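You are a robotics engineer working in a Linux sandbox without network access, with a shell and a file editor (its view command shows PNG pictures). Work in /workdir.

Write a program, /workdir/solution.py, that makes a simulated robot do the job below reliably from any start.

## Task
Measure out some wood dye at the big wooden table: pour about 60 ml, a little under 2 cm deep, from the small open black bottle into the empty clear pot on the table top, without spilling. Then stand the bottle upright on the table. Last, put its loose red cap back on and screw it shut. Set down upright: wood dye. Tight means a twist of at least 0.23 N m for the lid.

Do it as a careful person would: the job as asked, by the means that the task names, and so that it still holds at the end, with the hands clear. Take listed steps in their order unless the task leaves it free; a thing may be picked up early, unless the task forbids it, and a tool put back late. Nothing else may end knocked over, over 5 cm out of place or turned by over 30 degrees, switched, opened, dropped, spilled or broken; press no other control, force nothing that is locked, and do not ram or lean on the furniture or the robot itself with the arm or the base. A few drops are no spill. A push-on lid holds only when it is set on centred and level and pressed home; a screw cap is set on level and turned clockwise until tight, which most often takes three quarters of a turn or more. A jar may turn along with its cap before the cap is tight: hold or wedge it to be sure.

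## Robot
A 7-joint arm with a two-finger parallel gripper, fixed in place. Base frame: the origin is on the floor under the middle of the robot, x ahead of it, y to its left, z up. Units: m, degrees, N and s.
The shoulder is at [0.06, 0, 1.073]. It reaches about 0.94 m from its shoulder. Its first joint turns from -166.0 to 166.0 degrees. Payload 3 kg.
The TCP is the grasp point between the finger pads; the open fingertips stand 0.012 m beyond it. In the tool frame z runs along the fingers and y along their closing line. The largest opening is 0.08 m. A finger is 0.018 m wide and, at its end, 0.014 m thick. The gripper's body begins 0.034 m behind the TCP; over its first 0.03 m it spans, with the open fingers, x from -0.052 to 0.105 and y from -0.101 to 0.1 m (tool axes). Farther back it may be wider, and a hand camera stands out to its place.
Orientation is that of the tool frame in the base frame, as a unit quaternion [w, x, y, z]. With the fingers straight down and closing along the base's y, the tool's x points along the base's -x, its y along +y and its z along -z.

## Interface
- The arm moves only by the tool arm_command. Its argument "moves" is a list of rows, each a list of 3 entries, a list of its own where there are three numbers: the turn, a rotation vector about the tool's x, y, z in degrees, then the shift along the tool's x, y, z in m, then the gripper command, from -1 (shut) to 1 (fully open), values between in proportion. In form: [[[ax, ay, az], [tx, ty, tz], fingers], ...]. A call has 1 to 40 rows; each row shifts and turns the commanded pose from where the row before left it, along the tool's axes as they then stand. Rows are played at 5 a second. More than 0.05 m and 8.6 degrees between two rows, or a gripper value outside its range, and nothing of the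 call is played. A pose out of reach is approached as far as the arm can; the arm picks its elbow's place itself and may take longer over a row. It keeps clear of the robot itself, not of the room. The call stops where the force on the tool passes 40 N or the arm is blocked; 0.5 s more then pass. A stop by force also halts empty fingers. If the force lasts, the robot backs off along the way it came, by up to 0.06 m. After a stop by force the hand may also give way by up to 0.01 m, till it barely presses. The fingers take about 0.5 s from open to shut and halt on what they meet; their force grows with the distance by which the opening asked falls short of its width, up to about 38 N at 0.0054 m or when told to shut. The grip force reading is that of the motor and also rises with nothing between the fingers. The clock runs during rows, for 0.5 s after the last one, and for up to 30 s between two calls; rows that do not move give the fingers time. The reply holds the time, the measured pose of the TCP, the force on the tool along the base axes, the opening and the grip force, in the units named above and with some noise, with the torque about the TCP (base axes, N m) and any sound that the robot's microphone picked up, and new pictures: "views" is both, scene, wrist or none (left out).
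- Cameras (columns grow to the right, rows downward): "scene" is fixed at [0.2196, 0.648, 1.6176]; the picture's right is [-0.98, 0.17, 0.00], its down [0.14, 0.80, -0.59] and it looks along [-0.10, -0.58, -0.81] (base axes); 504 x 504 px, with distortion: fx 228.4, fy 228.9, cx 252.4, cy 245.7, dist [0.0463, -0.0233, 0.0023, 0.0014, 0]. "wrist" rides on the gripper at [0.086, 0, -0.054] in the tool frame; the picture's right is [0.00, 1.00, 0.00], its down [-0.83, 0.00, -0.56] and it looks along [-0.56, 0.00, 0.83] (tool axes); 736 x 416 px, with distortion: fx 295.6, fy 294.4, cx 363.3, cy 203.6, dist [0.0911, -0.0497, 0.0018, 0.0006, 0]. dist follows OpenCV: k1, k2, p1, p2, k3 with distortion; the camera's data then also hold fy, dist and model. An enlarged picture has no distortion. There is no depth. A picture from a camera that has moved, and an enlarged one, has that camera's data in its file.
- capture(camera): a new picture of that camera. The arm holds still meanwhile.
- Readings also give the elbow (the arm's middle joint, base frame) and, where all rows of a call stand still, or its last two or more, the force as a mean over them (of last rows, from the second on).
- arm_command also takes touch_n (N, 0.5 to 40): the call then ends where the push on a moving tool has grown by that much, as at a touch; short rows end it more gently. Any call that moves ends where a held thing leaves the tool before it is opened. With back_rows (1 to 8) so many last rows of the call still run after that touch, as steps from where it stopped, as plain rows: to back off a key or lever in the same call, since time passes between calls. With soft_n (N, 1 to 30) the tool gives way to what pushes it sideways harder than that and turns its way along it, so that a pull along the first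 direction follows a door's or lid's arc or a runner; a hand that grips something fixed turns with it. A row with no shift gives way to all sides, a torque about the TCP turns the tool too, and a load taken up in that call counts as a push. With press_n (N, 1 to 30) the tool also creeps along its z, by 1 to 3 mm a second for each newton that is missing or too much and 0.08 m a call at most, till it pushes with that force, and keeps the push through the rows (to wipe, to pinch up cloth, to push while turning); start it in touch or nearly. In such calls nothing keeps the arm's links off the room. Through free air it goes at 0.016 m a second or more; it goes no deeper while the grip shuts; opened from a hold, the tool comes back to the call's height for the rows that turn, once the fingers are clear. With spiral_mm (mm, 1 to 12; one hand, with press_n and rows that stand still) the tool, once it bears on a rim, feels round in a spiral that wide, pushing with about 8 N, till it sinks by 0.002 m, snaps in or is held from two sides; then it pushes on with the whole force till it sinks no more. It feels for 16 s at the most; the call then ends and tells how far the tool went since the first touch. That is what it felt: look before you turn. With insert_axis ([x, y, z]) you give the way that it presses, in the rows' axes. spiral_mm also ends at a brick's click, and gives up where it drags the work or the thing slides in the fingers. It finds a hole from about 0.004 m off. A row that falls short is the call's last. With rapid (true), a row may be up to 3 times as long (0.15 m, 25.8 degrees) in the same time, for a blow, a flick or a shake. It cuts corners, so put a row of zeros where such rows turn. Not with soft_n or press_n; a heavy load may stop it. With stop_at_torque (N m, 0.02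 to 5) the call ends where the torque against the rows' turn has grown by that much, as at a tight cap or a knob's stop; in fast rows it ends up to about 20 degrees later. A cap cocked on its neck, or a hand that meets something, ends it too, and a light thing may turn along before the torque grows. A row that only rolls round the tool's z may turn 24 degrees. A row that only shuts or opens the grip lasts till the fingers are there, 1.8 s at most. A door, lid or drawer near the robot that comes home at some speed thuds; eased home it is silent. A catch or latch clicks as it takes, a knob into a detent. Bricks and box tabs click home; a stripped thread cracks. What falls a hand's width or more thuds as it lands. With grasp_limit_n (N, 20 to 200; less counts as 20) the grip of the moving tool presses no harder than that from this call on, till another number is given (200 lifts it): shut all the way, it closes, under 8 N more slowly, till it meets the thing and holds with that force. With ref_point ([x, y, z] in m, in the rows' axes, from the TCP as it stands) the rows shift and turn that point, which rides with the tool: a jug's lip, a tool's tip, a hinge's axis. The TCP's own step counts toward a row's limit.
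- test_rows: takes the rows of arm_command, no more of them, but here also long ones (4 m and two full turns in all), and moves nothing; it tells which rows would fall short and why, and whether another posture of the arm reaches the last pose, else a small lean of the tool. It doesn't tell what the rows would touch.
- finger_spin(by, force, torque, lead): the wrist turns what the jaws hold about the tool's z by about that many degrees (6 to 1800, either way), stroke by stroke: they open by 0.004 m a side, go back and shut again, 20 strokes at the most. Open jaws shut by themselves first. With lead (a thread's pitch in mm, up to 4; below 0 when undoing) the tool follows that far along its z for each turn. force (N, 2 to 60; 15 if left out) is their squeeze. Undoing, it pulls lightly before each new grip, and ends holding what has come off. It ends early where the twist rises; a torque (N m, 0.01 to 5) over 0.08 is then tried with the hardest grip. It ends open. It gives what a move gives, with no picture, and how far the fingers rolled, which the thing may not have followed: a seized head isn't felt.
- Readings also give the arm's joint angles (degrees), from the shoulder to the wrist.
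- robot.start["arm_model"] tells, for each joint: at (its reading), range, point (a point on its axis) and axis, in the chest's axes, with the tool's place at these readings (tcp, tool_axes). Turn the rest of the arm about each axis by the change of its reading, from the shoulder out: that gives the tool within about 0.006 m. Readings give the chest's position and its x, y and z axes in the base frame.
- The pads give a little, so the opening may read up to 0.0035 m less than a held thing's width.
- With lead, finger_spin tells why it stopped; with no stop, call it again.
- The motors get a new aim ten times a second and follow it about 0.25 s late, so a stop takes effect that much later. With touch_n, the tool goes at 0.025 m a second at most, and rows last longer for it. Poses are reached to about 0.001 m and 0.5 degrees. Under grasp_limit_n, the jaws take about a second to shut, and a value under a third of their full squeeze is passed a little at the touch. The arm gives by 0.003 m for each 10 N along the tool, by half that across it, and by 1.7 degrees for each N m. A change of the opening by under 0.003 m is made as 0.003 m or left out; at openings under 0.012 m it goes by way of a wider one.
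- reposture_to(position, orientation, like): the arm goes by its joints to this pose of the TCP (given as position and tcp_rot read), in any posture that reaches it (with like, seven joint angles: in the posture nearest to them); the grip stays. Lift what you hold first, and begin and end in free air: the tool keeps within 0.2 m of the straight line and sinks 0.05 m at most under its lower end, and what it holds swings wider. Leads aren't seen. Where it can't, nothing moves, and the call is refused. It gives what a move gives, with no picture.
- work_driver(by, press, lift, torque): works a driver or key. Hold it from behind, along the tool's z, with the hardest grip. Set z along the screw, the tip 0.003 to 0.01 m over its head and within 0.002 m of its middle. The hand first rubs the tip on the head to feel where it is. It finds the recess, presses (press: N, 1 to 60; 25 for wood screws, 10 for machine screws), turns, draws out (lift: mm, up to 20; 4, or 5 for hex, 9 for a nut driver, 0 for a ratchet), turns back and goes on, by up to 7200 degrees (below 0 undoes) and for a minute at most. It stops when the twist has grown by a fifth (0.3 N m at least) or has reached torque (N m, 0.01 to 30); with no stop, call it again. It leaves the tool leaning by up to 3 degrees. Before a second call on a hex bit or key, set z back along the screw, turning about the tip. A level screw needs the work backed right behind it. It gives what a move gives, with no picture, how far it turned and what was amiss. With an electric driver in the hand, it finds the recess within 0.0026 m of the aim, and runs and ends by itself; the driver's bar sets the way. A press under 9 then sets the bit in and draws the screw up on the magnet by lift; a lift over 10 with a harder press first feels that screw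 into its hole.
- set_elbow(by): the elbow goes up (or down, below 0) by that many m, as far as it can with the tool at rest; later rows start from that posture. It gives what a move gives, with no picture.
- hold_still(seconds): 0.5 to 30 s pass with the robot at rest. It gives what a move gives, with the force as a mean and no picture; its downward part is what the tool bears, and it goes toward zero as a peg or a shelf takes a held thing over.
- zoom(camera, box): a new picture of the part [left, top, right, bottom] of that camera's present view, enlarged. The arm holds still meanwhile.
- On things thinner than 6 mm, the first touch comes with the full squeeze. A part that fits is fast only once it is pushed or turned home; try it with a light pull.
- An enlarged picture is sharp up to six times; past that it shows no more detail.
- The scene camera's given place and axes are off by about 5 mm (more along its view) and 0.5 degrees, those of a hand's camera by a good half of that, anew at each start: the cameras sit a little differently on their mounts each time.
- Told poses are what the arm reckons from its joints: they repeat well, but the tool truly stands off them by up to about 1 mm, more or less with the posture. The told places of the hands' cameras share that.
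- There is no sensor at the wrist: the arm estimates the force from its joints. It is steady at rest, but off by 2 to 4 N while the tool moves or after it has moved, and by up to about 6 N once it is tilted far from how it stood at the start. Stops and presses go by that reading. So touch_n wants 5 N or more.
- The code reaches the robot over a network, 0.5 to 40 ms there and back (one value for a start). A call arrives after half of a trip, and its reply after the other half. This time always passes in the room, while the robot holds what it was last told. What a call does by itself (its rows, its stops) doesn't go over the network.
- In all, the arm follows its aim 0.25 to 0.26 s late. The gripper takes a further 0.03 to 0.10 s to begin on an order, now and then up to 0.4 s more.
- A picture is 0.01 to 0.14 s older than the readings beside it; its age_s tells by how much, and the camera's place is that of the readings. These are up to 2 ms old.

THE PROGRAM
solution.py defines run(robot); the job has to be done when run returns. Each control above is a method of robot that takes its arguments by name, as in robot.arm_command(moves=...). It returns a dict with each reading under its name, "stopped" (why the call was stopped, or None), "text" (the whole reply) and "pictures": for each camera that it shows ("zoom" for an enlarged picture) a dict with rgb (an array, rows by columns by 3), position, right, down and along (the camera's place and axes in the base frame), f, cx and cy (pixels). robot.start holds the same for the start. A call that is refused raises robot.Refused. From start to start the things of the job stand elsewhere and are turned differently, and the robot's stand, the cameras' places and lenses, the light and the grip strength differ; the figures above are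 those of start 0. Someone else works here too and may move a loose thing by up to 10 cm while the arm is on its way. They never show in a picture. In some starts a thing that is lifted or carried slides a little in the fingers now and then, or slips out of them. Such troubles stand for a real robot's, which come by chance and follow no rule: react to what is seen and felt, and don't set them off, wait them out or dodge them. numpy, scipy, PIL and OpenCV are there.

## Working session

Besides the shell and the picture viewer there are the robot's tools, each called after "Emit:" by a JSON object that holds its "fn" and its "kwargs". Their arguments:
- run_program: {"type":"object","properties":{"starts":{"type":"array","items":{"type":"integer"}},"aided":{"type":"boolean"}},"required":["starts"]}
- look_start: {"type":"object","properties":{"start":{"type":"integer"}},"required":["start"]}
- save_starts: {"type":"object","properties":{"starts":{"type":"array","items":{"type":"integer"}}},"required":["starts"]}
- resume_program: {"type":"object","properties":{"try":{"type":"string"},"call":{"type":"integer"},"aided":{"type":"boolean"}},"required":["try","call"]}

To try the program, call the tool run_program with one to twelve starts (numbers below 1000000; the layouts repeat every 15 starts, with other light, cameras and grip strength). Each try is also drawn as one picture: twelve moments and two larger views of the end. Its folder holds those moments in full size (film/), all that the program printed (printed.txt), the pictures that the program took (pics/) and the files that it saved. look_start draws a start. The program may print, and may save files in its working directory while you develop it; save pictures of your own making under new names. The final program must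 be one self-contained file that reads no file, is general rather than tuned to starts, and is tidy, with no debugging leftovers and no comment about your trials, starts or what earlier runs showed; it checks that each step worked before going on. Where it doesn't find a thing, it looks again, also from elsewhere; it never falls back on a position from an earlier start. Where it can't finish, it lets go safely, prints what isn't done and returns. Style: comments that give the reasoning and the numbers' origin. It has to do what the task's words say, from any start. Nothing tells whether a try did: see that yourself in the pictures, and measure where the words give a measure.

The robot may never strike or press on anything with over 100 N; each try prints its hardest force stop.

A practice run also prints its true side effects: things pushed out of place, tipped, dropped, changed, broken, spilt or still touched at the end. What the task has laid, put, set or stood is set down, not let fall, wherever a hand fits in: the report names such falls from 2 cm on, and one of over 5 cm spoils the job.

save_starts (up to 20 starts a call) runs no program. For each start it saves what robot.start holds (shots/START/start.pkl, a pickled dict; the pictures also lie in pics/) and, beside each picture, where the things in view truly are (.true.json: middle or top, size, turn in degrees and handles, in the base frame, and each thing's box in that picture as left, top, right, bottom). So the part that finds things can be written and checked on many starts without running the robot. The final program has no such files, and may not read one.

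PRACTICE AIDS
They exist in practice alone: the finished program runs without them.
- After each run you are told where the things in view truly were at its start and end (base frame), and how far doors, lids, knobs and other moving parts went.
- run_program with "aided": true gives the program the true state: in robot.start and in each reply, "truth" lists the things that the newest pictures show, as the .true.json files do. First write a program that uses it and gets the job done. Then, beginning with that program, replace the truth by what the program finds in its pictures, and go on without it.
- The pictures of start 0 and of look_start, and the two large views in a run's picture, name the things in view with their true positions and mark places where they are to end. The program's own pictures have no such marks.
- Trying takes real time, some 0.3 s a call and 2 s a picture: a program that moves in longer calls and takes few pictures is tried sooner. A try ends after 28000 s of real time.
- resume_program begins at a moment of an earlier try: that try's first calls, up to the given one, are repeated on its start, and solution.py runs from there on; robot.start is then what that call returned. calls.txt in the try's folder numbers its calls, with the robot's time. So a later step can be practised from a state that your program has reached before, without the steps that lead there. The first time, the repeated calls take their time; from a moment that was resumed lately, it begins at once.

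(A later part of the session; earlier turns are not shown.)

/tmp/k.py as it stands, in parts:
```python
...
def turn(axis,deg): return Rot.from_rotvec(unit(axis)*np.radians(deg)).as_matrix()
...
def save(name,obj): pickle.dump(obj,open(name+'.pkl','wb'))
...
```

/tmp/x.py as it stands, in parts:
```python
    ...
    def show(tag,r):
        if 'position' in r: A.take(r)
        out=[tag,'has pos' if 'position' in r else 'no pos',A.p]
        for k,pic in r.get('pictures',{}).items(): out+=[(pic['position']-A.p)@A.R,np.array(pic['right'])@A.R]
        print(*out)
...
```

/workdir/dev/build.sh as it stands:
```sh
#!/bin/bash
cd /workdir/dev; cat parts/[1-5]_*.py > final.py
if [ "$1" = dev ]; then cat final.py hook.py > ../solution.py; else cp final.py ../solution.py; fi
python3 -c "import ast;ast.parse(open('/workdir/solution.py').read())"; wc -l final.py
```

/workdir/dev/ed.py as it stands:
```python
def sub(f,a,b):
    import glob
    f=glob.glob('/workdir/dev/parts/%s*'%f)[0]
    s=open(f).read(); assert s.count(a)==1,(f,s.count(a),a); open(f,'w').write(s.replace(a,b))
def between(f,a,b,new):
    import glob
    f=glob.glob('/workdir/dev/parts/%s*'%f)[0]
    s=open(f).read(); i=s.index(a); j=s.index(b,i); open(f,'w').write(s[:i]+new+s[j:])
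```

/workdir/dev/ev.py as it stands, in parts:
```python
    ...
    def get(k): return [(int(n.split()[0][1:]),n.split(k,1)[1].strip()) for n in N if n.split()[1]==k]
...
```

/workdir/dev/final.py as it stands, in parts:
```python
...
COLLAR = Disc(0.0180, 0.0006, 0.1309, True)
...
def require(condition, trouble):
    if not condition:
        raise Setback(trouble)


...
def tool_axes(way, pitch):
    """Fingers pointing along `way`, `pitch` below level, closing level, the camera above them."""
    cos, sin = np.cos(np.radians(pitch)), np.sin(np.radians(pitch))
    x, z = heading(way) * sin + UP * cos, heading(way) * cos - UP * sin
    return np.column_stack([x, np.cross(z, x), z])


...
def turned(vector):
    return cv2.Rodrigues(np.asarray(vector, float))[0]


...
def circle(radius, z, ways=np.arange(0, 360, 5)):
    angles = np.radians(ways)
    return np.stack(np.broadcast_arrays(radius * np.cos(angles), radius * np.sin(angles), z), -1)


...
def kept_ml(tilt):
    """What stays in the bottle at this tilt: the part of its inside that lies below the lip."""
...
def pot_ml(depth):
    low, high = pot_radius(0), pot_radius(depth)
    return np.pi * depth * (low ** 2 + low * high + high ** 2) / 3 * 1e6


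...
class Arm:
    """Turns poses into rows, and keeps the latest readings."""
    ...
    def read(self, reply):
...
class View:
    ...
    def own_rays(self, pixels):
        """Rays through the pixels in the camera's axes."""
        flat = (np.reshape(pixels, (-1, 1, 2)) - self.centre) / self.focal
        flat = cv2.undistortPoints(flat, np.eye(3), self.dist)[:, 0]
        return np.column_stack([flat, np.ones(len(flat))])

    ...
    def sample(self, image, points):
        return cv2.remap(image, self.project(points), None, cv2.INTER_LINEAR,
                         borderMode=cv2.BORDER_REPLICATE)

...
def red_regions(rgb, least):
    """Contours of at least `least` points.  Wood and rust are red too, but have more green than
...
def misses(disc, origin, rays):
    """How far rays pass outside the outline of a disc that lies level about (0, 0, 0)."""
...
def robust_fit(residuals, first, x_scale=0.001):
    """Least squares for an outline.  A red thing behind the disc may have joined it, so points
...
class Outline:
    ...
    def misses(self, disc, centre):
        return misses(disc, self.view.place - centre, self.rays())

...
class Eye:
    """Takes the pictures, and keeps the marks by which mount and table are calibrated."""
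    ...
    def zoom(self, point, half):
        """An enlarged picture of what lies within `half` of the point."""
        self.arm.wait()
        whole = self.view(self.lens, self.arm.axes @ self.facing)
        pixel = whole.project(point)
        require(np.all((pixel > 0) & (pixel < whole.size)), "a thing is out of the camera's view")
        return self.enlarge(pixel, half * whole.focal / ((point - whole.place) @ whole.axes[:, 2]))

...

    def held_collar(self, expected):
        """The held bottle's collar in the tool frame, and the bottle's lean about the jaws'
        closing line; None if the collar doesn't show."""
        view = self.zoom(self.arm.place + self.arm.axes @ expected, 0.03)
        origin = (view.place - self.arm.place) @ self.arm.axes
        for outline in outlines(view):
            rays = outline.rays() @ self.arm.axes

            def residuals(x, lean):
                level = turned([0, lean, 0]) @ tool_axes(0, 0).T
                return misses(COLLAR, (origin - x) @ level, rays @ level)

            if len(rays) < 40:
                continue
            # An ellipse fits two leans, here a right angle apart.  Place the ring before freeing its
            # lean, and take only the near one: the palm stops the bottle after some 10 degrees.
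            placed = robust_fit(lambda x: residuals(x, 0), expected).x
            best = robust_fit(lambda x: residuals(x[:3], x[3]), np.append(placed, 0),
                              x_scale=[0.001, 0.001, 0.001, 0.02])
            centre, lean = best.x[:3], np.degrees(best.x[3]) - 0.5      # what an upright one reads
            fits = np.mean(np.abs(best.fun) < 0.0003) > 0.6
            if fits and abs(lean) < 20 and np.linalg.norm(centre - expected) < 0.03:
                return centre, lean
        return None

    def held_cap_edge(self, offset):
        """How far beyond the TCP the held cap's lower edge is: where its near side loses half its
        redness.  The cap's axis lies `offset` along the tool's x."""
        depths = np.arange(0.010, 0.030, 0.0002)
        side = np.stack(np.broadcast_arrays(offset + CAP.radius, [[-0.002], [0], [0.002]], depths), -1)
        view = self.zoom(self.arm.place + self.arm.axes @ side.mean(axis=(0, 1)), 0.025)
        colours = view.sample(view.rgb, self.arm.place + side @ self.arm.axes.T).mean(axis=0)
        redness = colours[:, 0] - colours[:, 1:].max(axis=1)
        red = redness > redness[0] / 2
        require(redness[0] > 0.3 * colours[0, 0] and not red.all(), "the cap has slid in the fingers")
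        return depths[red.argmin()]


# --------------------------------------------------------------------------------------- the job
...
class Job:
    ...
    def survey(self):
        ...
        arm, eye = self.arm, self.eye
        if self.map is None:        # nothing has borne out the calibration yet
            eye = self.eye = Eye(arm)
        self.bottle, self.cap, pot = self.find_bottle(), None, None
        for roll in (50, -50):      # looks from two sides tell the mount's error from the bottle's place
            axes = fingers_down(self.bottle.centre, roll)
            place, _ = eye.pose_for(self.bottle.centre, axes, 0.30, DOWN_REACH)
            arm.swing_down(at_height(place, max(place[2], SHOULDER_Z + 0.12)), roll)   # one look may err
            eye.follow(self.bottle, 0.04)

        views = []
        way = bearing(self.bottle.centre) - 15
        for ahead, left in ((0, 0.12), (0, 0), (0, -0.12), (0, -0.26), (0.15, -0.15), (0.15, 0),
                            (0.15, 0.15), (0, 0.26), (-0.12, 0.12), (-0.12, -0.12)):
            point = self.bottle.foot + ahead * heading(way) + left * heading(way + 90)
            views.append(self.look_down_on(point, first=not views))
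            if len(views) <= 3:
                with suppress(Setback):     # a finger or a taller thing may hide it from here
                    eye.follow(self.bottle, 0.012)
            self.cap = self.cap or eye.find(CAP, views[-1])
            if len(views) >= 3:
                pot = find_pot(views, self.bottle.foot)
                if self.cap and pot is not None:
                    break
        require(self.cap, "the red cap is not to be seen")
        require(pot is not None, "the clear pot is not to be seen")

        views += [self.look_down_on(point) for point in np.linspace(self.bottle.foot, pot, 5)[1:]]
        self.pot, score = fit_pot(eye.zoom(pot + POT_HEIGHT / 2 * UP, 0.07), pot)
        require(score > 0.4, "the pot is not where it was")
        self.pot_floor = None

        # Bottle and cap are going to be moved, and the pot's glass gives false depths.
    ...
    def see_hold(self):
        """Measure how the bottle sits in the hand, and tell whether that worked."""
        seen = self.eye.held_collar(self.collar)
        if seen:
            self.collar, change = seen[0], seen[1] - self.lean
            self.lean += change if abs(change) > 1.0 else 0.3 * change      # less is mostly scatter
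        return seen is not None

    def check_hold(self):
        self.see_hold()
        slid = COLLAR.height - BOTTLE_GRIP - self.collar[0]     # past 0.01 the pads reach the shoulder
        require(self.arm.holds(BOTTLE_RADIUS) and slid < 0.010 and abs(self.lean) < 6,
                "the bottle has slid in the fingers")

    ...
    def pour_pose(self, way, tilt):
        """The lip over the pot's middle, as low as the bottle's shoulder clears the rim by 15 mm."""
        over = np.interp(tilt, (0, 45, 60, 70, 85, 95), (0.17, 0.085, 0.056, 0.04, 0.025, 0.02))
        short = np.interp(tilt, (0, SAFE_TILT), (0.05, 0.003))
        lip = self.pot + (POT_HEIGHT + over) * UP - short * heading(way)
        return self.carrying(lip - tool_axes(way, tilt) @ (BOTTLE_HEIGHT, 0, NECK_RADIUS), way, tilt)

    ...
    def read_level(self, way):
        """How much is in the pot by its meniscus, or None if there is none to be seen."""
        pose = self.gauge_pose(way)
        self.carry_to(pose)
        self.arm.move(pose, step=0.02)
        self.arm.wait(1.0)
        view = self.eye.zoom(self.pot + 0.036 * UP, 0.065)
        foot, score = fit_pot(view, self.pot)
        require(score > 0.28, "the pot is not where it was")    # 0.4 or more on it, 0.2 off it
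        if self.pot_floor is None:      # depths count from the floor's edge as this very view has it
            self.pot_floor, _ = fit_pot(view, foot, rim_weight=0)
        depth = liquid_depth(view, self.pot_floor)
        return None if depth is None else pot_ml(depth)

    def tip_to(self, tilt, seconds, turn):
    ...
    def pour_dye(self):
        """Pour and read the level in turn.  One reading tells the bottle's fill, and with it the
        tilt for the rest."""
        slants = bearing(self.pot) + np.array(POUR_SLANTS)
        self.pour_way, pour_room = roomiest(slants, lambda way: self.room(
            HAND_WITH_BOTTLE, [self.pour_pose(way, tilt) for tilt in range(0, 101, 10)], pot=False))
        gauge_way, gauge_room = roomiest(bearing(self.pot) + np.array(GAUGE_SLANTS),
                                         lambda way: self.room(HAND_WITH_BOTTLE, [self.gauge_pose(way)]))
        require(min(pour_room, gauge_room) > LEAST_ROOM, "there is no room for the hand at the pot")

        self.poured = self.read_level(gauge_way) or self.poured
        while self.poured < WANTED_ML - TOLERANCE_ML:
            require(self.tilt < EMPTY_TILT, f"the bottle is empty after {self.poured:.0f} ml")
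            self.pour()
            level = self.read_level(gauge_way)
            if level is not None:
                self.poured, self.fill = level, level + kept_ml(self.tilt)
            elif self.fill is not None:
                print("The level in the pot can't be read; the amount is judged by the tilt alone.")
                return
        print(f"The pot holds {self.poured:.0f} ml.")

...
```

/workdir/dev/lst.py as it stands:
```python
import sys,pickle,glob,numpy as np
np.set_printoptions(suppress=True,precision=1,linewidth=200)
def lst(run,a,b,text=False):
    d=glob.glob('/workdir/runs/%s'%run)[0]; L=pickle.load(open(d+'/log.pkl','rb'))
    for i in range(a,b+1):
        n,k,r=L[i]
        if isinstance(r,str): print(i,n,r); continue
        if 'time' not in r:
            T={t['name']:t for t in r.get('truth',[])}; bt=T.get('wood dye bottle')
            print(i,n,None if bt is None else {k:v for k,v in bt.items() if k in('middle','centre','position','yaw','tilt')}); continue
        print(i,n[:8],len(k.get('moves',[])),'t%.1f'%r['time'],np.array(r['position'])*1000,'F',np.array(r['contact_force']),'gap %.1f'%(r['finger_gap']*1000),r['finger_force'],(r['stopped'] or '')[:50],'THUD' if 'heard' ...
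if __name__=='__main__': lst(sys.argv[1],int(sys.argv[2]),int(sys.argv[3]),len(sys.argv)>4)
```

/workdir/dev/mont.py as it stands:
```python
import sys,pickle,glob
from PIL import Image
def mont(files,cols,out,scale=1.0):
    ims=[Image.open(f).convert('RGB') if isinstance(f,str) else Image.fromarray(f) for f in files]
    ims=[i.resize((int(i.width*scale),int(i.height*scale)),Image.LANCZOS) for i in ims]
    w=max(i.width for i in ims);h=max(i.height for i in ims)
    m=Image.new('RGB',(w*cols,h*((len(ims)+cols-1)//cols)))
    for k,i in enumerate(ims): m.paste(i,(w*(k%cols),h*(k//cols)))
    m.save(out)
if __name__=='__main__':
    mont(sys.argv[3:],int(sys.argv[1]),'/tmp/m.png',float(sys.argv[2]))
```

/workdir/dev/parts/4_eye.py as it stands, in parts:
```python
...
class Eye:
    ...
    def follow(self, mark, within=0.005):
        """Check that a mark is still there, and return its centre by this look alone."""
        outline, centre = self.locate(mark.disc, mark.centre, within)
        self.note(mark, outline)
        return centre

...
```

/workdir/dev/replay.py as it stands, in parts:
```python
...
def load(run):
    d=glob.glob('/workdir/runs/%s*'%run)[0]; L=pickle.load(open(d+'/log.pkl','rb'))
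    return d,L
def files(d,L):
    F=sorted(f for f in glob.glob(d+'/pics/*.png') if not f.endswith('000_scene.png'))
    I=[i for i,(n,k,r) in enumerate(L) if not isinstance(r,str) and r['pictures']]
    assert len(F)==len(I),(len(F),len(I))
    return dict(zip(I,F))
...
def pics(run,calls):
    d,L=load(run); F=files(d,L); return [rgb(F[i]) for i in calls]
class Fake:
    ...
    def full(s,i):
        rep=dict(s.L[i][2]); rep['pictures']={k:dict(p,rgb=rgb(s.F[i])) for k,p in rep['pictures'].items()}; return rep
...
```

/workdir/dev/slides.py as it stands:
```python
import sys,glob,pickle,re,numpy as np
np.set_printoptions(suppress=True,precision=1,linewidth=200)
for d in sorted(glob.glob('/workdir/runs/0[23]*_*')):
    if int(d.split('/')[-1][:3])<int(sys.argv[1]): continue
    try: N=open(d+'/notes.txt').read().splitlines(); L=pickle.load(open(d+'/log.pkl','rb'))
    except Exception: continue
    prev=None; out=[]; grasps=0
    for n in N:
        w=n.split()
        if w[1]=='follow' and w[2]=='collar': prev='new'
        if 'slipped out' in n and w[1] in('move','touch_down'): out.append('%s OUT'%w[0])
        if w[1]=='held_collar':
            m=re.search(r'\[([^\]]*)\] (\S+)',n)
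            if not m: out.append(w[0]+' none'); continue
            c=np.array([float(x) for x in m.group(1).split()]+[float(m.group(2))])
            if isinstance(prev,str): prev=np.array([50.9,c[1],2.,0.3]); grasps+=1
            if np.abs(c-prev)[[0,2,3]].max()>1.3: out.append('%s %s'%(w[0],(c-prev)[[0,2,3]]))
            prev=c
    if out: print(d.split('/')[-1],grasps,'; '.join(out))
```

```bash
cd /workdir/dev; python3 ev.py 030; python3 slides.py 30; cut -c1-150 ../runs/030_start120/notes.txt | grep -v -E "follow (collar|cap)" | head -70; python3 - <<'E'
import pickle
L=pickle.load(open('/workdir/runs/030_start120/log.pkl','rb')); p=None
for i,(n,k,r) in enumerate(L):
    if isinstance(r,str): continue
    for t in r.get('truth',[]):
        if t['name']=='odds pot' and t['centre']!=p: p=t['centre']; print(i,p)
E
```

```text
030_start102 | ml 11.4@82.3/81.94 63.6@87/87.04 | rip 2.3 2.7 7.8 max 2.7 | seat 0.1584 | total [245, 257, 258] | twist 0.12 0.19
030_start108 | ml 31.3@86.19/86.1 60.1@89.4/89.42 | rip 2.5 5.9 7.6 max 5.9 | seat 0.1544 | total [245, 256, 257] | twist 0.20 0.16
030_start120 | ml 16.2@84.36/84.14 62.2@SETBACK/the/bottle/has/slid/in/the/fingers | rip 3.9 4.2 7.4 max 4.2 | seat 0.1531 | total [245, 258, 258] | twist 0.23 0.22 | #137 tip_to SETBACK the bottle has slid in the fingers | #137 pour_dye SETBACK the bottle has slid in the fingers
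030_start121 | ml 30.6@84.04/84.12 60.1@87.35/87.25 | rip 2.1 2.4 15.0 max 2.4 | seat 0.1757 0.1582 | total [245, 259, 259] | twist 0.14 0.12 | #17 locate SETBACK the bottle is not where it was | #17 follow SETBACK the bottle is not where it was
030_start126 | ml 16.9@82.11/81.97 64.3@86.48/86.59 | rip 4.6 4.8 15.0 max 4.8 | seat 0.1755 0.1535 | total [244, 256, 257] | twist 0.16 0.14
030_start127 | ml 18.9@84.1/83.99 61.5@88.43/88.25 | rip 3.2 3.1 9.5 max 3.2 | seat 0.1757 0.1754 0.1532 | total [245, 257, 257] | twist 0.15 0.16
030_start128 | ml 26.5@82.46/82.62 61.5@86.19/86.04 | rip 1.9 3.0 11.1 max 3.0 | seat 0.1529 | total [246, 259, 259] | twist 0.22 0.15
030_start129 | ml 23.1@81.89/82 61.5@85.9/85.65 | rip 3.2 4.1 10.2 max 4.1 | seat 0.1759 0.1575 | total [244, 257, 258] | twist 0.16 0.17
030_start102 1 #123 [-0.1 -1.6  0.2]
030_start120 2 #137 [  6.4 -10.1  -8.8]; #142 [-6.8 10.2  8.4]; #232 [-2.8 -0.1 -0.5]
#4 find [ 396.6  459.8 1002.6]
#19 find [460.  358.9 877.2]
#43 fit_pot [ 0.4 -0.8] 0.9206
#43 survey pot [552.8 245.4 869.6] ceiling 0.1815
#61 held_collar [50.9  3.   2.3] 1.276
#64 held_collar [50.   2.4  1.9] 0.7437
#70 fit_pot [0.4 2.5] 0.7099
#70 fit_pot [-0.8 -0.2] 0.6903
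#70 liquid_depth None
#75 held_collar [50.2  2.4  1.9] 0.8505
#77 fit_pot [-2.   0.1] 0.3776
#82 held_collar [50.4  2.4  1.8] 0.718
#82 tip_to 73 73.1
#84 ripple 3.332
#88 held_collar [50.4  2.3  1.8] 1.175
#88 tip_to 75.1 75.11
#90 ripple 3.304
#94 held_collar [50.3  2.4  1.8] 1.141
#94 tip_to 77.11 76.72
#96 ripple 3.788
#100 held_collar [50.4  2.4  1.9] 1.169
#100 tip_to 78.72 78.56
#102 ripple 3.88
#106 held_collar [50.3  2.4  1.9] 1.256
#106 tip_to 80.56 80.68
#108 ripple 4.17
#112 held_collar [50.3  2.3  1.9] 1.134
#112 tip_to 82.68 82.86
#114 ripple 7.439
#118 held_collar [50.4  2.4  2. ] 1.292
#118 tip_to 84.36 84.14
#125 fit_pot [0.1 2.8] 0.6861
#125 liquid_depth 16.25
#130 held_collar [50.3  2.4  1.9] 1.093
#132 fit_pot [-2.3  0.4] 0.3453
#137 held_collar [56.7 -1.5 -8.2] -7.746
#137 tip_to SETBACK the bottle has slid in the fingers
#137 pour_dye SETBACK the bottle has slid in the fingers
#137 choose_spot [391.6 461.8 869.2] from [390.4 458.4 869.2] -35 0.03975 (50, np.float64(0.01169600652443793))
#142 held_collar [49.9  2.3  2. ] 0.6618
#144 touch_down False [390.  463.7 963.5] -1.2
#145 touch_down True [390.5 463.  949.5] 0.1
#158 find None
#163 find [ 394.   460.3 1000.2]
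#178 find [458.4 361.1 877.4]
#202 fit_pot [ 1.  -1.4] 0.7937
#202 survey pot [563.9 241.6 869.4] ceiling 0.179
#220 held_collar [50.7  2.7  2.9] 0.7317
#223 held_collar [50.4  2.9  3.2] 0.5581
#228 fit_pot [1.6 3.4] 0.5547
#228 fit_pot [-2.  -0.8] 0.4634
#228 liquid_depth 62.25
#228 pour_dye fill 129.9 slant -42
#228 choose_spot [388.4 461.3 869.8] from [392.8 461.2 869.8] -35 0.04499 (50, np.float64(0.013689201196070174))
#232 held_collar [47.6  2.6  3.1] 0.09008
#234 touch_down False [384.3 462.7 963.4] -2.1
#235 touch_down True [383.9 462.6 952.6] -0.9
#252 take_cap -0.2203 0.0344
#258 locate [-0.2  0.6]
#261 locate [ 2.1 -2.1]
#263 held_cap_edge 13.6
#265 touch_down True [ 385.5  462.8 1022.9] 1.8
#267 held_cap_edge 13.8
#267 seat_cap True 0.1531 -194.1
#268 screw 0 1023 11.1 0.03 -194 
#269 screw 280 1020 9.4 0.05 84.7 
#270 screw 0 1020 2.5 0.01 85 
#276 look_at_capped_bottle [ 386.6  461.5 1010.6]
#279 touch_down True [ 385.9  462.2 1033.6] 1.3
#280 screw 24 1033 30.3 0.1 -170.1 
0 [0.553, 0.246, 0.912]
138 [0.564, 0.243, 0.912]
```

```bash
cd /workdir/dev; python3 lst.py 030_start120 114 143; cat > /tmp/a.py <<'E'
exec(open('/workdir/dev/replay.py').read())
P=pics('030_start120',[118,132,137,142])
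Q=[]
for p in P:
    c,m=red_regions(p,100); p=p.copy(); cv2.drawContours(p,c,-1,(0,255,0),1); Q.append(p)
Image.fromarray(np.vstack([np.hstack(Q[:2]),np.hstack(Q[2:])])).save('/tmp/m.png')
d,L=load('030_start120')
for i in range(112,143):
    r=L[i][2]
    print(i,r.get('joint angles'),[ (t['name'],t['centre'],t.get('tilt')) for t in r.get('truth',[]) if t['name'] in('odds pot','wood dye bottle')])
E
python3 /tmp/a.py
```

```text
114 zoom {'centre': [0.484, 0.278, 0.988], 'yaw': 42.0, 'tilt': 83}
115 arm_comm 2 t115.5 [488.  276.1 990.2] F [ 0.2 -0.5 -2.1] gap 57.5 35.5  
116 hold_sti 0 t119.0 [488.  276.2 990.3] F [ 0.3 -0.5 -2.1] gap 57.5 35.2  
117 hold_sti 0 t120.1 [488.  276.2 990.3] F [ 0.4 -0.5 -2.1] gap 57.5 35.1  
118 zoom {'centre': [0.484, 0.278, 0.988], 'yaw': 47.0, 'tilt': 85}
119 arm_comm 24 t125.5 [ 491.8  273.9 1056.6] F [ 2.4  2.7 -4.6] gap 57.5 35.6  
120 arm_comm 4 t126.8 [ 490.9  274.8 1131.2] F [ 2.4  3.2 -5.1] gap 57.5 35.1  
121 arm_comm 9 t129.2 [ 328.2  203.  1130.6] F [ 0.7  2.1 -4.9] gap 57.5 35.6  
122 arm_comm 8 t131.3 [328.4 203.5 979.5] F [ 2.1  1.  -3.5] gap 57.5 35.4  
123 hold_sti 0 t132.8 [328.3 203.3 979.7] F [ 2.2  1.  -3.4] gap 57.5 35.1  
124 hold_sti 0 t133.9 [328.3 203.3 979.7] F [ 2.2  0.9 -3.3] gap 57.5 35.3  
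125 zoom {'centre': [0.33, 0.2, 0.974], 'yaw': -24.0, 'tilt': 1}
126 arm_comm 8 t136.2 [ 328.2  203.6 1131.3] F [ 1.2  2.2 -5. ] gap 57.5 35.1  
127 arm_comm 9 t138.5 [ 491.8  274.2 1130.7] F [ 1.   2.  -4.1] gap 57.5 35.1  
128 arm_comm 17 t142.6 [489.4 275.9 991.4] F [ 0.6  1.2 -2.5] gap 57.5 35.4  
129 hold_sti 0 t143.6 [489.3 275.8 991.4] F [ 0.6  1.2 -2.3] gap 57.5 35.2  
130 zoom {'centre': [0.487, 0.276, 0.988], 'yaw': 5.0, 'tilt': 60}
131 hold_sti 0 t144.8 [489.3 275.8 991.4] F [ 0.6  1.2 -2.3] gap 57.5 35.3  
132 zoom {'centre': [0.487, 0.276, 0.988], 'yaw': 5.0, 'tilt': 60}
133 arm_comm 8 t147.1 [486.8 276.6 989.5] F [-0.6  0.  -2. ] gap 57.5 35.2  
134 arm_comm 10 t149.6 [488.9 276.1 992.8] F [ 0.   0.1 -1.5] gap 57.5 35.0  
135 hold_sti 0 t154.2 [488.9 276.1 992.9] F [ 0.1  0.  -1.2] gap 57.5 35.0  
136 hold_sti 0 t155.2 [488.9 276.1 993. ] F [ 0.1 -0.1 -1.3] gap 57.5 34.9  
137 zoom {'centre': [0.485, 0.277, 0.991], 'yaw': 64.0, 'tilt': 89}
138 arm_comm 30 t161.9 [ 507.2  264.1 1051.3] F [ 2.3  2.9 -4. ] gap 57.5 34.8  
139 arm_comm 4 t163.2 [ 506.9  263.6 1131.6] F [ 2.   2.2 -4.6] gap 57.5 34.4  
140 arm_comm 12 t166.2 [ 406.7  466.1 1130.1] F [ 4.4  3.2 -3. ] gap 57.5 35.7  
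141 hold_sti 0 t167.2 [ 406.9  465.7 1130.2] F [ 4.2  3.  -2.7] gap 57.5 35.0  
142 zoom {'centre': [0.411, 0.465, 1.125], 'yaw': 34.0, 'tilt': 8}
143 arm_comm 2 t168.3 [ 388.8  463.4 1130.3] F [ 4.4  2.8 -2.7] gap 57.5 34.5  
112 None [('wood dye bottle', [0.484, 0.278, 0.988], 83), ('odds pot', [0.553, 0.246, 0.912], 0)]
113 [18.9, -1.9, 15.1, 134.5, -6.6, 44.4, -117.6] [('wood dye bottle', [0.484, 0.278, 0.988], 83), ('odds pot', [0.553, 0.246, 0.912], 0)]
114 None [('wood dye bottle', [0.484, 0.278, 0.988], 83), ('odds pot', [0.553, 0.246, 0.912], 0)]
115 [18.9, -1.7, 14.9, 134.1, -5.0, 45.1, -119.4] [('wood dye bottle', [0.484, 0.278, 0.988], 85), ('odds pot', [0.553, 0.246, 0.912], 0)]
116 [18.9, -1.7, 14.9, 134.1, -5.0, 45.1, -119.4] [('wood dye bottle', [0.484, 0.278, 0.988], 85), ('odds pot', [0.553, 0.246, 0.912], 0)]
117 [18.9, -1.7, 14.9, 134.1, -5.0, 45.1, -119.4] [('wood dye bottle', [0.484, 0.278, 0.988], 85), ('odds pot', [0.553, 0.246, 0.912], 0)]
118 None [('wood dye bottle', [0.484, 0.278, 0.988], 85), ('odds pot', [0.553, 0.246, 0.912], 0)]
119 [21.1, 0.2, 33.1, 143.0, -99.4, 81.9, -36.5] [('wood dye bottle', [0.494, 0.272, 1.051], 1), ('odds pot', [0.553, 0.246, 0.912], 0)]
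120 [21.1, -10.6, 31.5, 141.9, -95.0, 74.9, -45.8] [('wood dye bottle', [0.493, 0.272, 1.126], 1), ('odds pot', [0.553, 0.246, 0.912], 0)]
121 [33.6, -30.5, 39.4, 156.9, -64.0, 90.3, -50.2] [('wood dye bottle', [0.33, 0.2, 1.125], 0), ('odds pot', [0.553, 0.246, 0.912], 0)]
122 [26.7, 2.4, 47.2, 155.1, -69.4, 99.0, -21.0] [('wood dye bottle', [0.33, 0.201, 0.974], 1), ('odds pot', [0.553, 0.246, 0.912], 0)]
123 [26.7, 2.3, 47.2, 155.2, -69.4, 98.9, -21.1] [('wood dye bottle', [0.33, 0.2, 0.975], 1), ('odds pot', [0.553, 0.246, 0.912], 0)]
124 [26.7, 2.3, 47.2, 155.2, -69.4, 98.9, -21.1] [('wood dye bottle', [0.33, 0.2, 0.974], 1), ('odds pot', [0.553, 0.246, 0.912], 0)]
125 None [('wood dye bottle', [0.33, 0.2, 0.974], 1), ('odds pot', [0.553, 0.246, 0.912], 0)]
126 [33.2, -30.9, 39.7, 156.9, -63.6, 89.8, -50.6] [('wood dye bottle', [0.33, 0.201, 1.126], 1), ('odds pot', [0.553, 0.246, 0.912], 0)]
127 [19.8, -10.5, 32.7, 141.9, -95.0, 75.1, -45.6] [('wood dye bottle', [0.494, 0.272, 1.125], 1), ('odds pot', [0.553, 0.246, 0.912], 0)]
128 [17.3, -4.6, 19.5, 140.5, -42.1, 35.9, -86.5] [('wood dye bottle', [0.487, 0.276, 0.988], 60), ('odds pot', [0.553, 0.246, 0.912], 0)]
129 [17.3, -4.6, 19.5, 140.5, -42.1, 36.0, -86.5] [('wood dye bottle', [0.487, 0.276, 0.988], 60), ('odds pot', [0.553, 0.246, 0.912], 0)]
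130 None [('wood dye bottle', [0.487, 0.276, 0.988], 60), ('odds pot', [0.553, 0.246, 0.912], 0)]
131 [17.3, -4.6, 19.5, 140.5, -42.1, 36.0, -86.5] [('wood dye bottle', [0.487, 0.276, 0.988], 60), ('odds pot', [0.553, 0.246, 0.912], 0)]
132 None [('wood dye bottle', [0.487, 0.276, 0.988], 60), ('odds pot', [0.553, 0.246, 0.912], 0)]
133 [18.9, -2.2, 15.3, 135.0, -7.2, 43.8, -117.1] [('wood dye bottle', [0.483, 0.278, 0.987], 83), ('odds pot', [0.553, 0.246, 0.912], 0)]
134 [18.4, -0.6, 14.3, 131.6, 0.1, 49.2, -123.9] [('wood dye bottle', [0.485, 0.277, 0.991], 89), ('odds pot', [0.553, 0.246, 0.912], 0)]
135 [18.4, -0.7, 14.3, 131.7, 0.1, 49.2, -123.9] [('wood dye bottle', [0.485, 0.277, 0.991], 89), ('odds pot', [0.553, 0.246, 0.912], 0)]
136 [18.4, -0.7, 14.3, 131.7, 0.1, 49.2, -123.9] [('wood dye bottle', [0.485, 0.277, 0.991], 89), ('odds pot', [0.553, 0.246, 0.912], 0)]
137 None [('wood dye bottle', [0.485, 0.277, 0.991], 89), ('odds pot', [0.553, 0.246, 0.912], 0)]
138 [25.4, 5.9, 27.9, 142.8, -107.0, 91.7, -31.7] [('wood dye bottle', [0.51, 0.261, 1.046], 8), ('odds pot', [0.564, 0.243, 0.912], 0)]
139 [24.6, -6.3, 27.2, 142.7, -104.3, 83.6, -40.8] [('wood dye bottle', [0.51, 0.261, 1.127], 8), ('odds pot', [0.564, 0.243, 0.912], 0)]
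140 [31.5, -5.1, 33.6, 140.0, -128.3, 65.8, -31.4] [('wood dye bottle', [0.41, 0.466, 1.125], 8), ('odds pot', [0.564, 0.243, 0.912], 0)]
141 [31.5, -5.1, 33.6, 140.0, -128.3, 65.8, -31.4] [('wood dye bottle', [0.411, 0.465, 1.125], 8), ('odds pot', [0.564, 0.243, 0.912], 0)]
142 None [('wood dye bottle', [0.411, 0.465, 1.125], 8), ('odds pot', [0.564, 0.243, 0.912], 0)]
```

View /tmp/m.png

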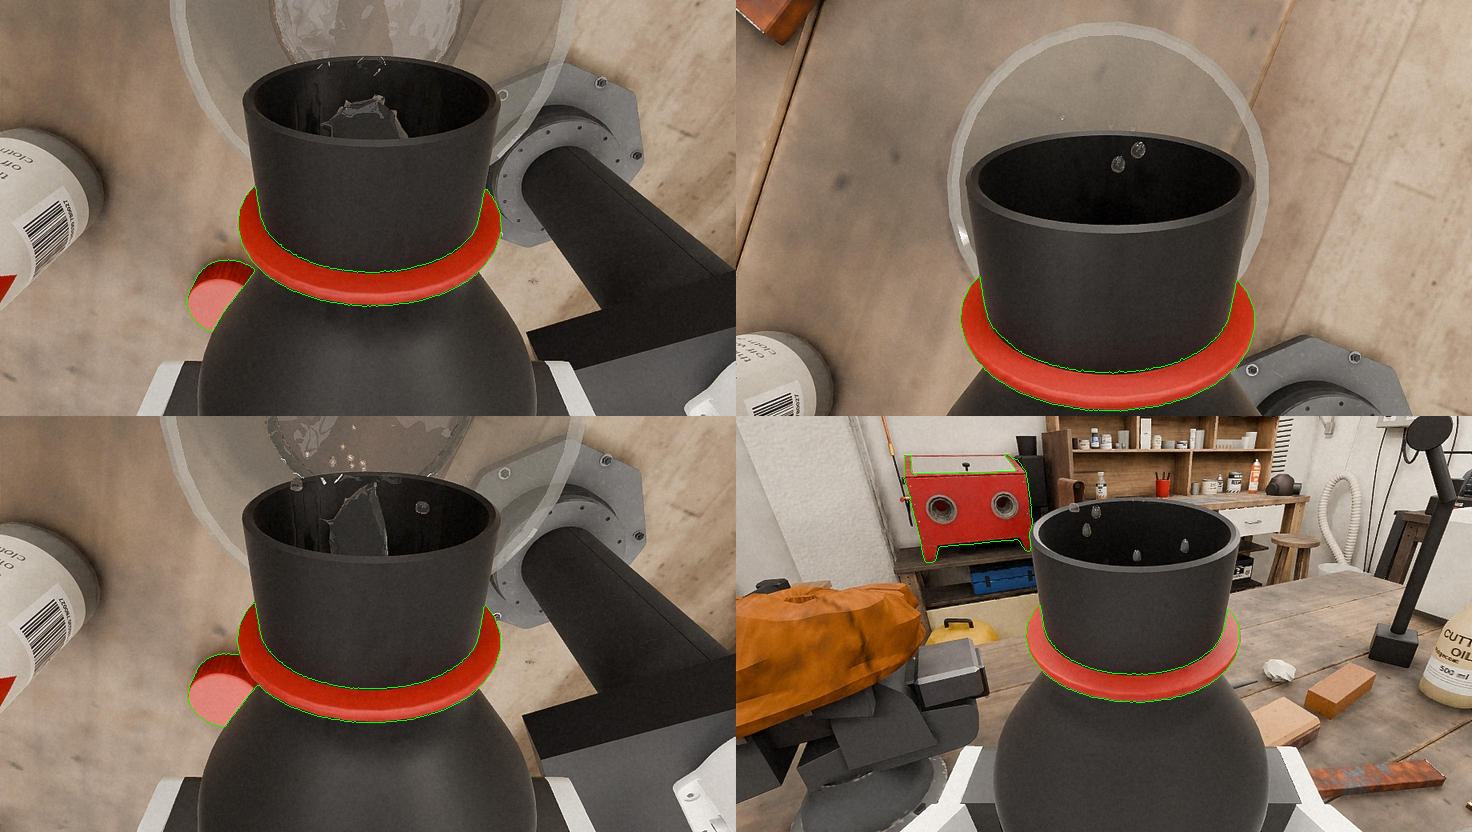

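```bash
cd /workdir/dev; cat > /tmp/e.py <<'E'
exec(open('/workdir/dev/ed.py').read())
between('4','''    def held_collar''','''    def held_cap_edge''','''    def held_collar(self, expected):
        """The held bottle's collar in the tool frame, and the bottle's lean about the jaws' closing
        line; None if the collar doesn't show.  Red things behind it, often the cap, may merge with
        it, so the ring is first searched for, and only the edge along it is fitted."""
        place, axes = self.arm.place, self.arm.axes
        view = self.zoom(place + axes @ expected, 0.03)
        contours, mask = red_regions(view.rgb, 100)

        def level(lean):
            return axes @ turned([0, np.radians(lean), 0]) @ tool_axes(0, 0).T

        def match(centres, lean):
            """The share of the ring's near side with red just inside it and none just outside."""
            arcs = (circle(COLLAR.radius + wider, 0, np.arange(80, 281, 5)) for wider in (-0.001, 0.002))
            inside, outside = (view.sample(mask, place + centres @ axes.T + arc @ level(lean).T)
                               for arc in arcs)
            return np.mean(inside > outside, axis=1)

        def off(x, rays):
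            return misses(COLLAR, (view.place - place - axes @ x[:3]) @ level(x[3]), rays @ level(x[3]))

        # It slides down or out of the jaws, and the palm stops its lean after some 10 degrees.
        centres = expected + np.mgrid[-25:6, -3:4, -4:11].reshape(3, -1, 1).transpose(1, 2, 0) / 1000
        leans = (0, 5, 10, -5)
        scores = np.array([match(centres, lean) for lean in leans])
        if scores.max() < 0.6:
            return None
        row, column = np.unravel_index(scores.argmax(), scores.shape)
        best = np.append(centres[column], leans[row])
        edge = view.own_rays(np.concatenate(contours)[::3]) @ view.axes.T
        for band in (0.0012, 0.0004):
            rays = edge[np.abs(off(best, edge)) < band]
            best = robust_fit(lambda x: off(x, rays), best, x_scale=[0.001, 0.001, 0.001, 1.0]).x
        if match(best[None, None, :3], best[3]) < 0.6:
            return None
        return best[:3], best[3] - 0.5      # what an upright bottle reads

''')
sub('5','(0, 45, 60, 70, 85, 95), (0.17, 0.085, 0.056, 0.04, 0.025, 0.02))','(0, 45, 60, 70, 85, 95), (0.24, 0.10, 0.056, 0.04, 0.025, 0.02))')
E
python3 /tmp/e.py
cat > collar_check.py <<'E'
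exec(open('/workdir/dev/replay.py').read())
import re,time
from multiprocessing import Pool
def one(run):
    d,L=load(run); N=open(d+'/notes.txt').read().splitlines()
    r=Fake(run); arm=Arm(r); eye=Eye(arm); exp=None; out=[]; D=[]; t=time.time()
    for n in N:
        i=int(n.split()[0][1:]); k=n.split()[1]
        if k=='follow' and 'SETBACK' not in n:
            eye.mount[:]=np.array([float(x) for x in re.findall(r'\[([^\]]*)\]',n)[-1].split()])/1000; exp=np.array([0.0509,0,0.002])
        if k=='held_collar':
            arm.read(L[i-1][2]); v=eye.view(r.full(i)['pictures']['zoom']); eye.zoom=lambda *a:v
            s=eye.held_collar(exp)
            m=re.search(r'\[([^\]]*)\] (\S+)',n)
            if s: exp=s[0]
            if s is None or m is None or abs(s[1]-float(m.group(2)))>0.7: out.append('%s -> %s'%(n.replace('held_collar ',''),None if s is None else '%s %.2f'%(s[0]*1000,s[1])))
            else: D.append((s[1],float(m.group(2))))
    D=np.array(D).reshape(-1,2)
    return '%s n%d med %.2f/%.2f mad %.2f/%.2f %s'%(run,len(D),*np.median(D,0),*np.median(np.abs(np.diff(D,axis=0)),0),' ; '.join(out))
runs=[d.split('/')[-1] for p in sys.argv[1:] for d in sorted(glob.glob('/workdir/runs/%s*'%p))]
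with Pool(2) as P:
    for o in P.imap(one,runs): print(o)
E
OMP_NUM_THREADS=1 python3 collar_check.py 030 029 028 2>&1 | cut -c1-400
```

```text
numpy/_core/fromnumeric.py:3860: RuntimeWarning: Mean of empty slice.
  return _methods._mean(a, axis=axis, dtype=dtype,
numpy/_core/_methods.py:136: RuntimeWarning: invalid value encountered in divide
  ret = um.true_divide(
030_start102 n12 med 0.28/0.25 mad 0.20/0.19 
030_start108 n14 med 0.19/0.16 mad 0.16/0.16 
030_start120 n14 med 1.03/1.11 mad 0.20/0.13 #137 [56.7 -1.5 -8.2] -7.746 -> [50.1  2.3  1.7] 0.91 ; #220 [50.7  2.7  2.9] 0.7317 -> [50.2  2.7  3. ] -0.60
030_start121 n13 med 0.33/0.34 mad 0.07/0.07 
030_start126 n12 med 0.62/0.53 mad 0.05/0.23 
030_start127 n13 med 0.22/0.19 mad 0.23/0.24 
030_start128 n12 med 0.53/0.54 mad 0.13/0.13 
030_start129 n12 med 0.08/0.04 mad 0.36/0.17 
029_start118 n19 med 0.28/0.28 mad 0.18/0.18 
029_start119 n18 med -0.00/-0.00 mad 0.06/0.06 
029_start120 n24 med 0.30/0.29 mad 0.18/0.24 #150 [52.   3.5  1.8] 1.766 -> [50.5  3.5  2.4] -1.05 ; #232 [36.   1.6 -0. ] 92.4 -> [39.   1.6  2.7] -0.39
029_start121 n33 med 0.17/0.17 mad 0.19/0.18 
029_start122 n19 med 0.47/0.47 mad 0.09/0.11 
029_start123 n21 med 0.71/0.64 mad 0.22/0.20 
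029_start124 n1 med -0.09/-0.11 mad nan/nan 
029_start125 n22 med 0.32/0.32 mad 0.15/0.13 
028_start102 n22 med 0.85/0.87 mad 0.17/0.17 
028_start108 n22 med 0.51/0.51 mad 0.23/0.19 
028_start109 n14 med 0.59/0.59 mad 0.16/0.17 #63 [50.3 -3.5  3.2] 0.8202 -> [49.3 -3.6  3.6] -0.82 ; #154 [50.  -2.5  3.8] 1.353 -> [49.7 -2.5  3.7] 0.35 ; #160 [49.9 -2.4  3.7] 1.281 -> [49.6 -2.3  3.7] 0.45
028_start113 n17 med 0.34/0.31 mad 0.18/0.18 
028_start114 n17 med 0.36/0.36 mad 0.14/0.12 
028_start115 n16 med 0.12/0.13 mad 0.10/0.10 
028_start116 n21 med 0.38/0.36 mad 0.22/0.21 
028_start117 n16 med 0.47/0.45 mad 0.14/0.09 #180 None -> [51.5 -0.2  1. ] 0.13
```

```bash
cd /workdir/dev; cat > /tmp/e.py <<'E'
exec(open('/workdir/dev/ed.py').read())
sub('5','abs(change) > 1.0 else','abs(change) > 1.5 else')
sub('5','''        self.see_hold()
        slid =''','''        require(self.see_hold(), "the bottle's collar is out of sight")
        slid =''')
sub('5','''            eye.follow(self.bottle, 0.04)

''','''            with suppress(Setback):     # a finger or a taller thing may hide it from here
                eye.follow(self.bottle, 0.04)

''')
sub('5','''                with suppress(Setback):     # a finger or a taller thing may hide it from here
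                    eye.follow(self.bottle, 0.012)''','''                with suppress(Setback):
                    eye.follow(self.bottle, 0.012)''')
sub('5','''        require(self.cap, "the red cap is not to be seen")''','''        require(len(self.bottle.outlines) >= 3, "the bottle is not where it was")
        require(self.cap, "the red cap is not to be seen")''')
E
python3 /tmp/e.py
sed -e 's/^def one(run):/import inspect\nsrc=open("\/workdir\/dev\/parts\/4_eye.py").read().replace("        if match(best[None","        M.append((scores.max(),match(best[None, None, :3], best[3])[0]))\\n        if match(best[None")\nM=G["M"]=[]; exec(src,G); Eye=G["Eye"]\ndef one(run):\n    M.clear()/' -e "s/    return '%s n%d.*/    return '%s %s'%(run,(np.min(M,0)*100).round() if M else None)/" collar_check.py > /tmp/cc.py; OMP_NUM_THREADS=1 python3 /tmp/cc.py 030 029 028 027 026 2>&1 | tr '\n' ';' | cut -c1-2500
```

```text
030_start102 [100.  95.];030_start108 [100.  98.];030_start120 [88. 83.];030_start121 [100.  98.];030_start126 [100. 100.];030_start127 [100.  98.];030_start128 [100. 100.];030_start129 [100. 100.];029_start118 [100. 100.];029_start119 [100.  98.];029_start120 [78. 78.];029_start121 [100.  98.];029_start122 [100. 100.];029_start123 [100. 100.];029_start124 [100. 100.];029_start125 [95. 90.];028_start102 [95. 93.];028_start108 [98. 95.];028_start109 [100.  98.];028_start113 [100.  98.];028_start114 [100. 100.];028_start115 [100. 100.];028_start116 [100.  98.];028_start117 [90. 88.];027_start101 [100.  98.];027_start102 [100.  95.];027_start103 [100.  98.];027_start104 [88. 76.];027_start105 [100. 100.];027_start106 [100. 100.];027_start107 [95. 80.];027_start108 [95. 95.];027_start109 [100.  98.];027_start110 [98. 95.];027_start111 [100. 100.];027_start112 [100.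 100.];026_start1 [100.  98.];026_start14 [93. 88.];026_start2 [100.  98.];026_start3 [100.  98.];026_start4 [100.  98.];026_start5 [98. 93.];026_start6 [100.  98.];026_start8 [100.  98.];
```

```bash
cd /workdir/dev; cat > /tmp/e.py <<'E'
exec(open('/workdir/dev/ed.py').read())
sub('4','scores.max() < 0.6','scores.max() < 0.5')
sub('4','best[3]) < 0.6','best[3]) < 0.5')
sub('5','''        """How much is in the pot by its meniscus, or None if there is none to be seen."""''','''        """Read the pot's meniscus, and tell whether there is one.  What is in the pot and what the
        bottle kept at its greatest tilt add up to its fill."""''')
sub('5','''        return None if depth is None else pot_ml(depth)
''','''        if depth is not None:
            self.poured = pot_ml(depth)
            self.fill = self.poured + kept_ml(self.tilt)
        return depth is not None
''')
sub('5','''        self.poured = self.read_level(gauge_way) or self.poured
''','''        self.read_level(gauge_way)
''')
sub('5','''            level = self.read_level(gauge_way)
            if level is not None:
                self.poured, self.fill = level, level + kept_ml(self.tilt)
            elif self.fill is not None:
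''','''            if not self.read_level(gauge_way) and self.fill is not None:
''')
sub('5','''        """Pour and read the level in turn.  One reading tells the bottle's fill, and with it the
        tilt for the rest."""''','''        """Pour and read the level in turn; once the fill is known, so is the tilt for the rest."""''')
E
python3 /tmp/e.py; ./build.sh dev
```

```text
1310 final.py
```

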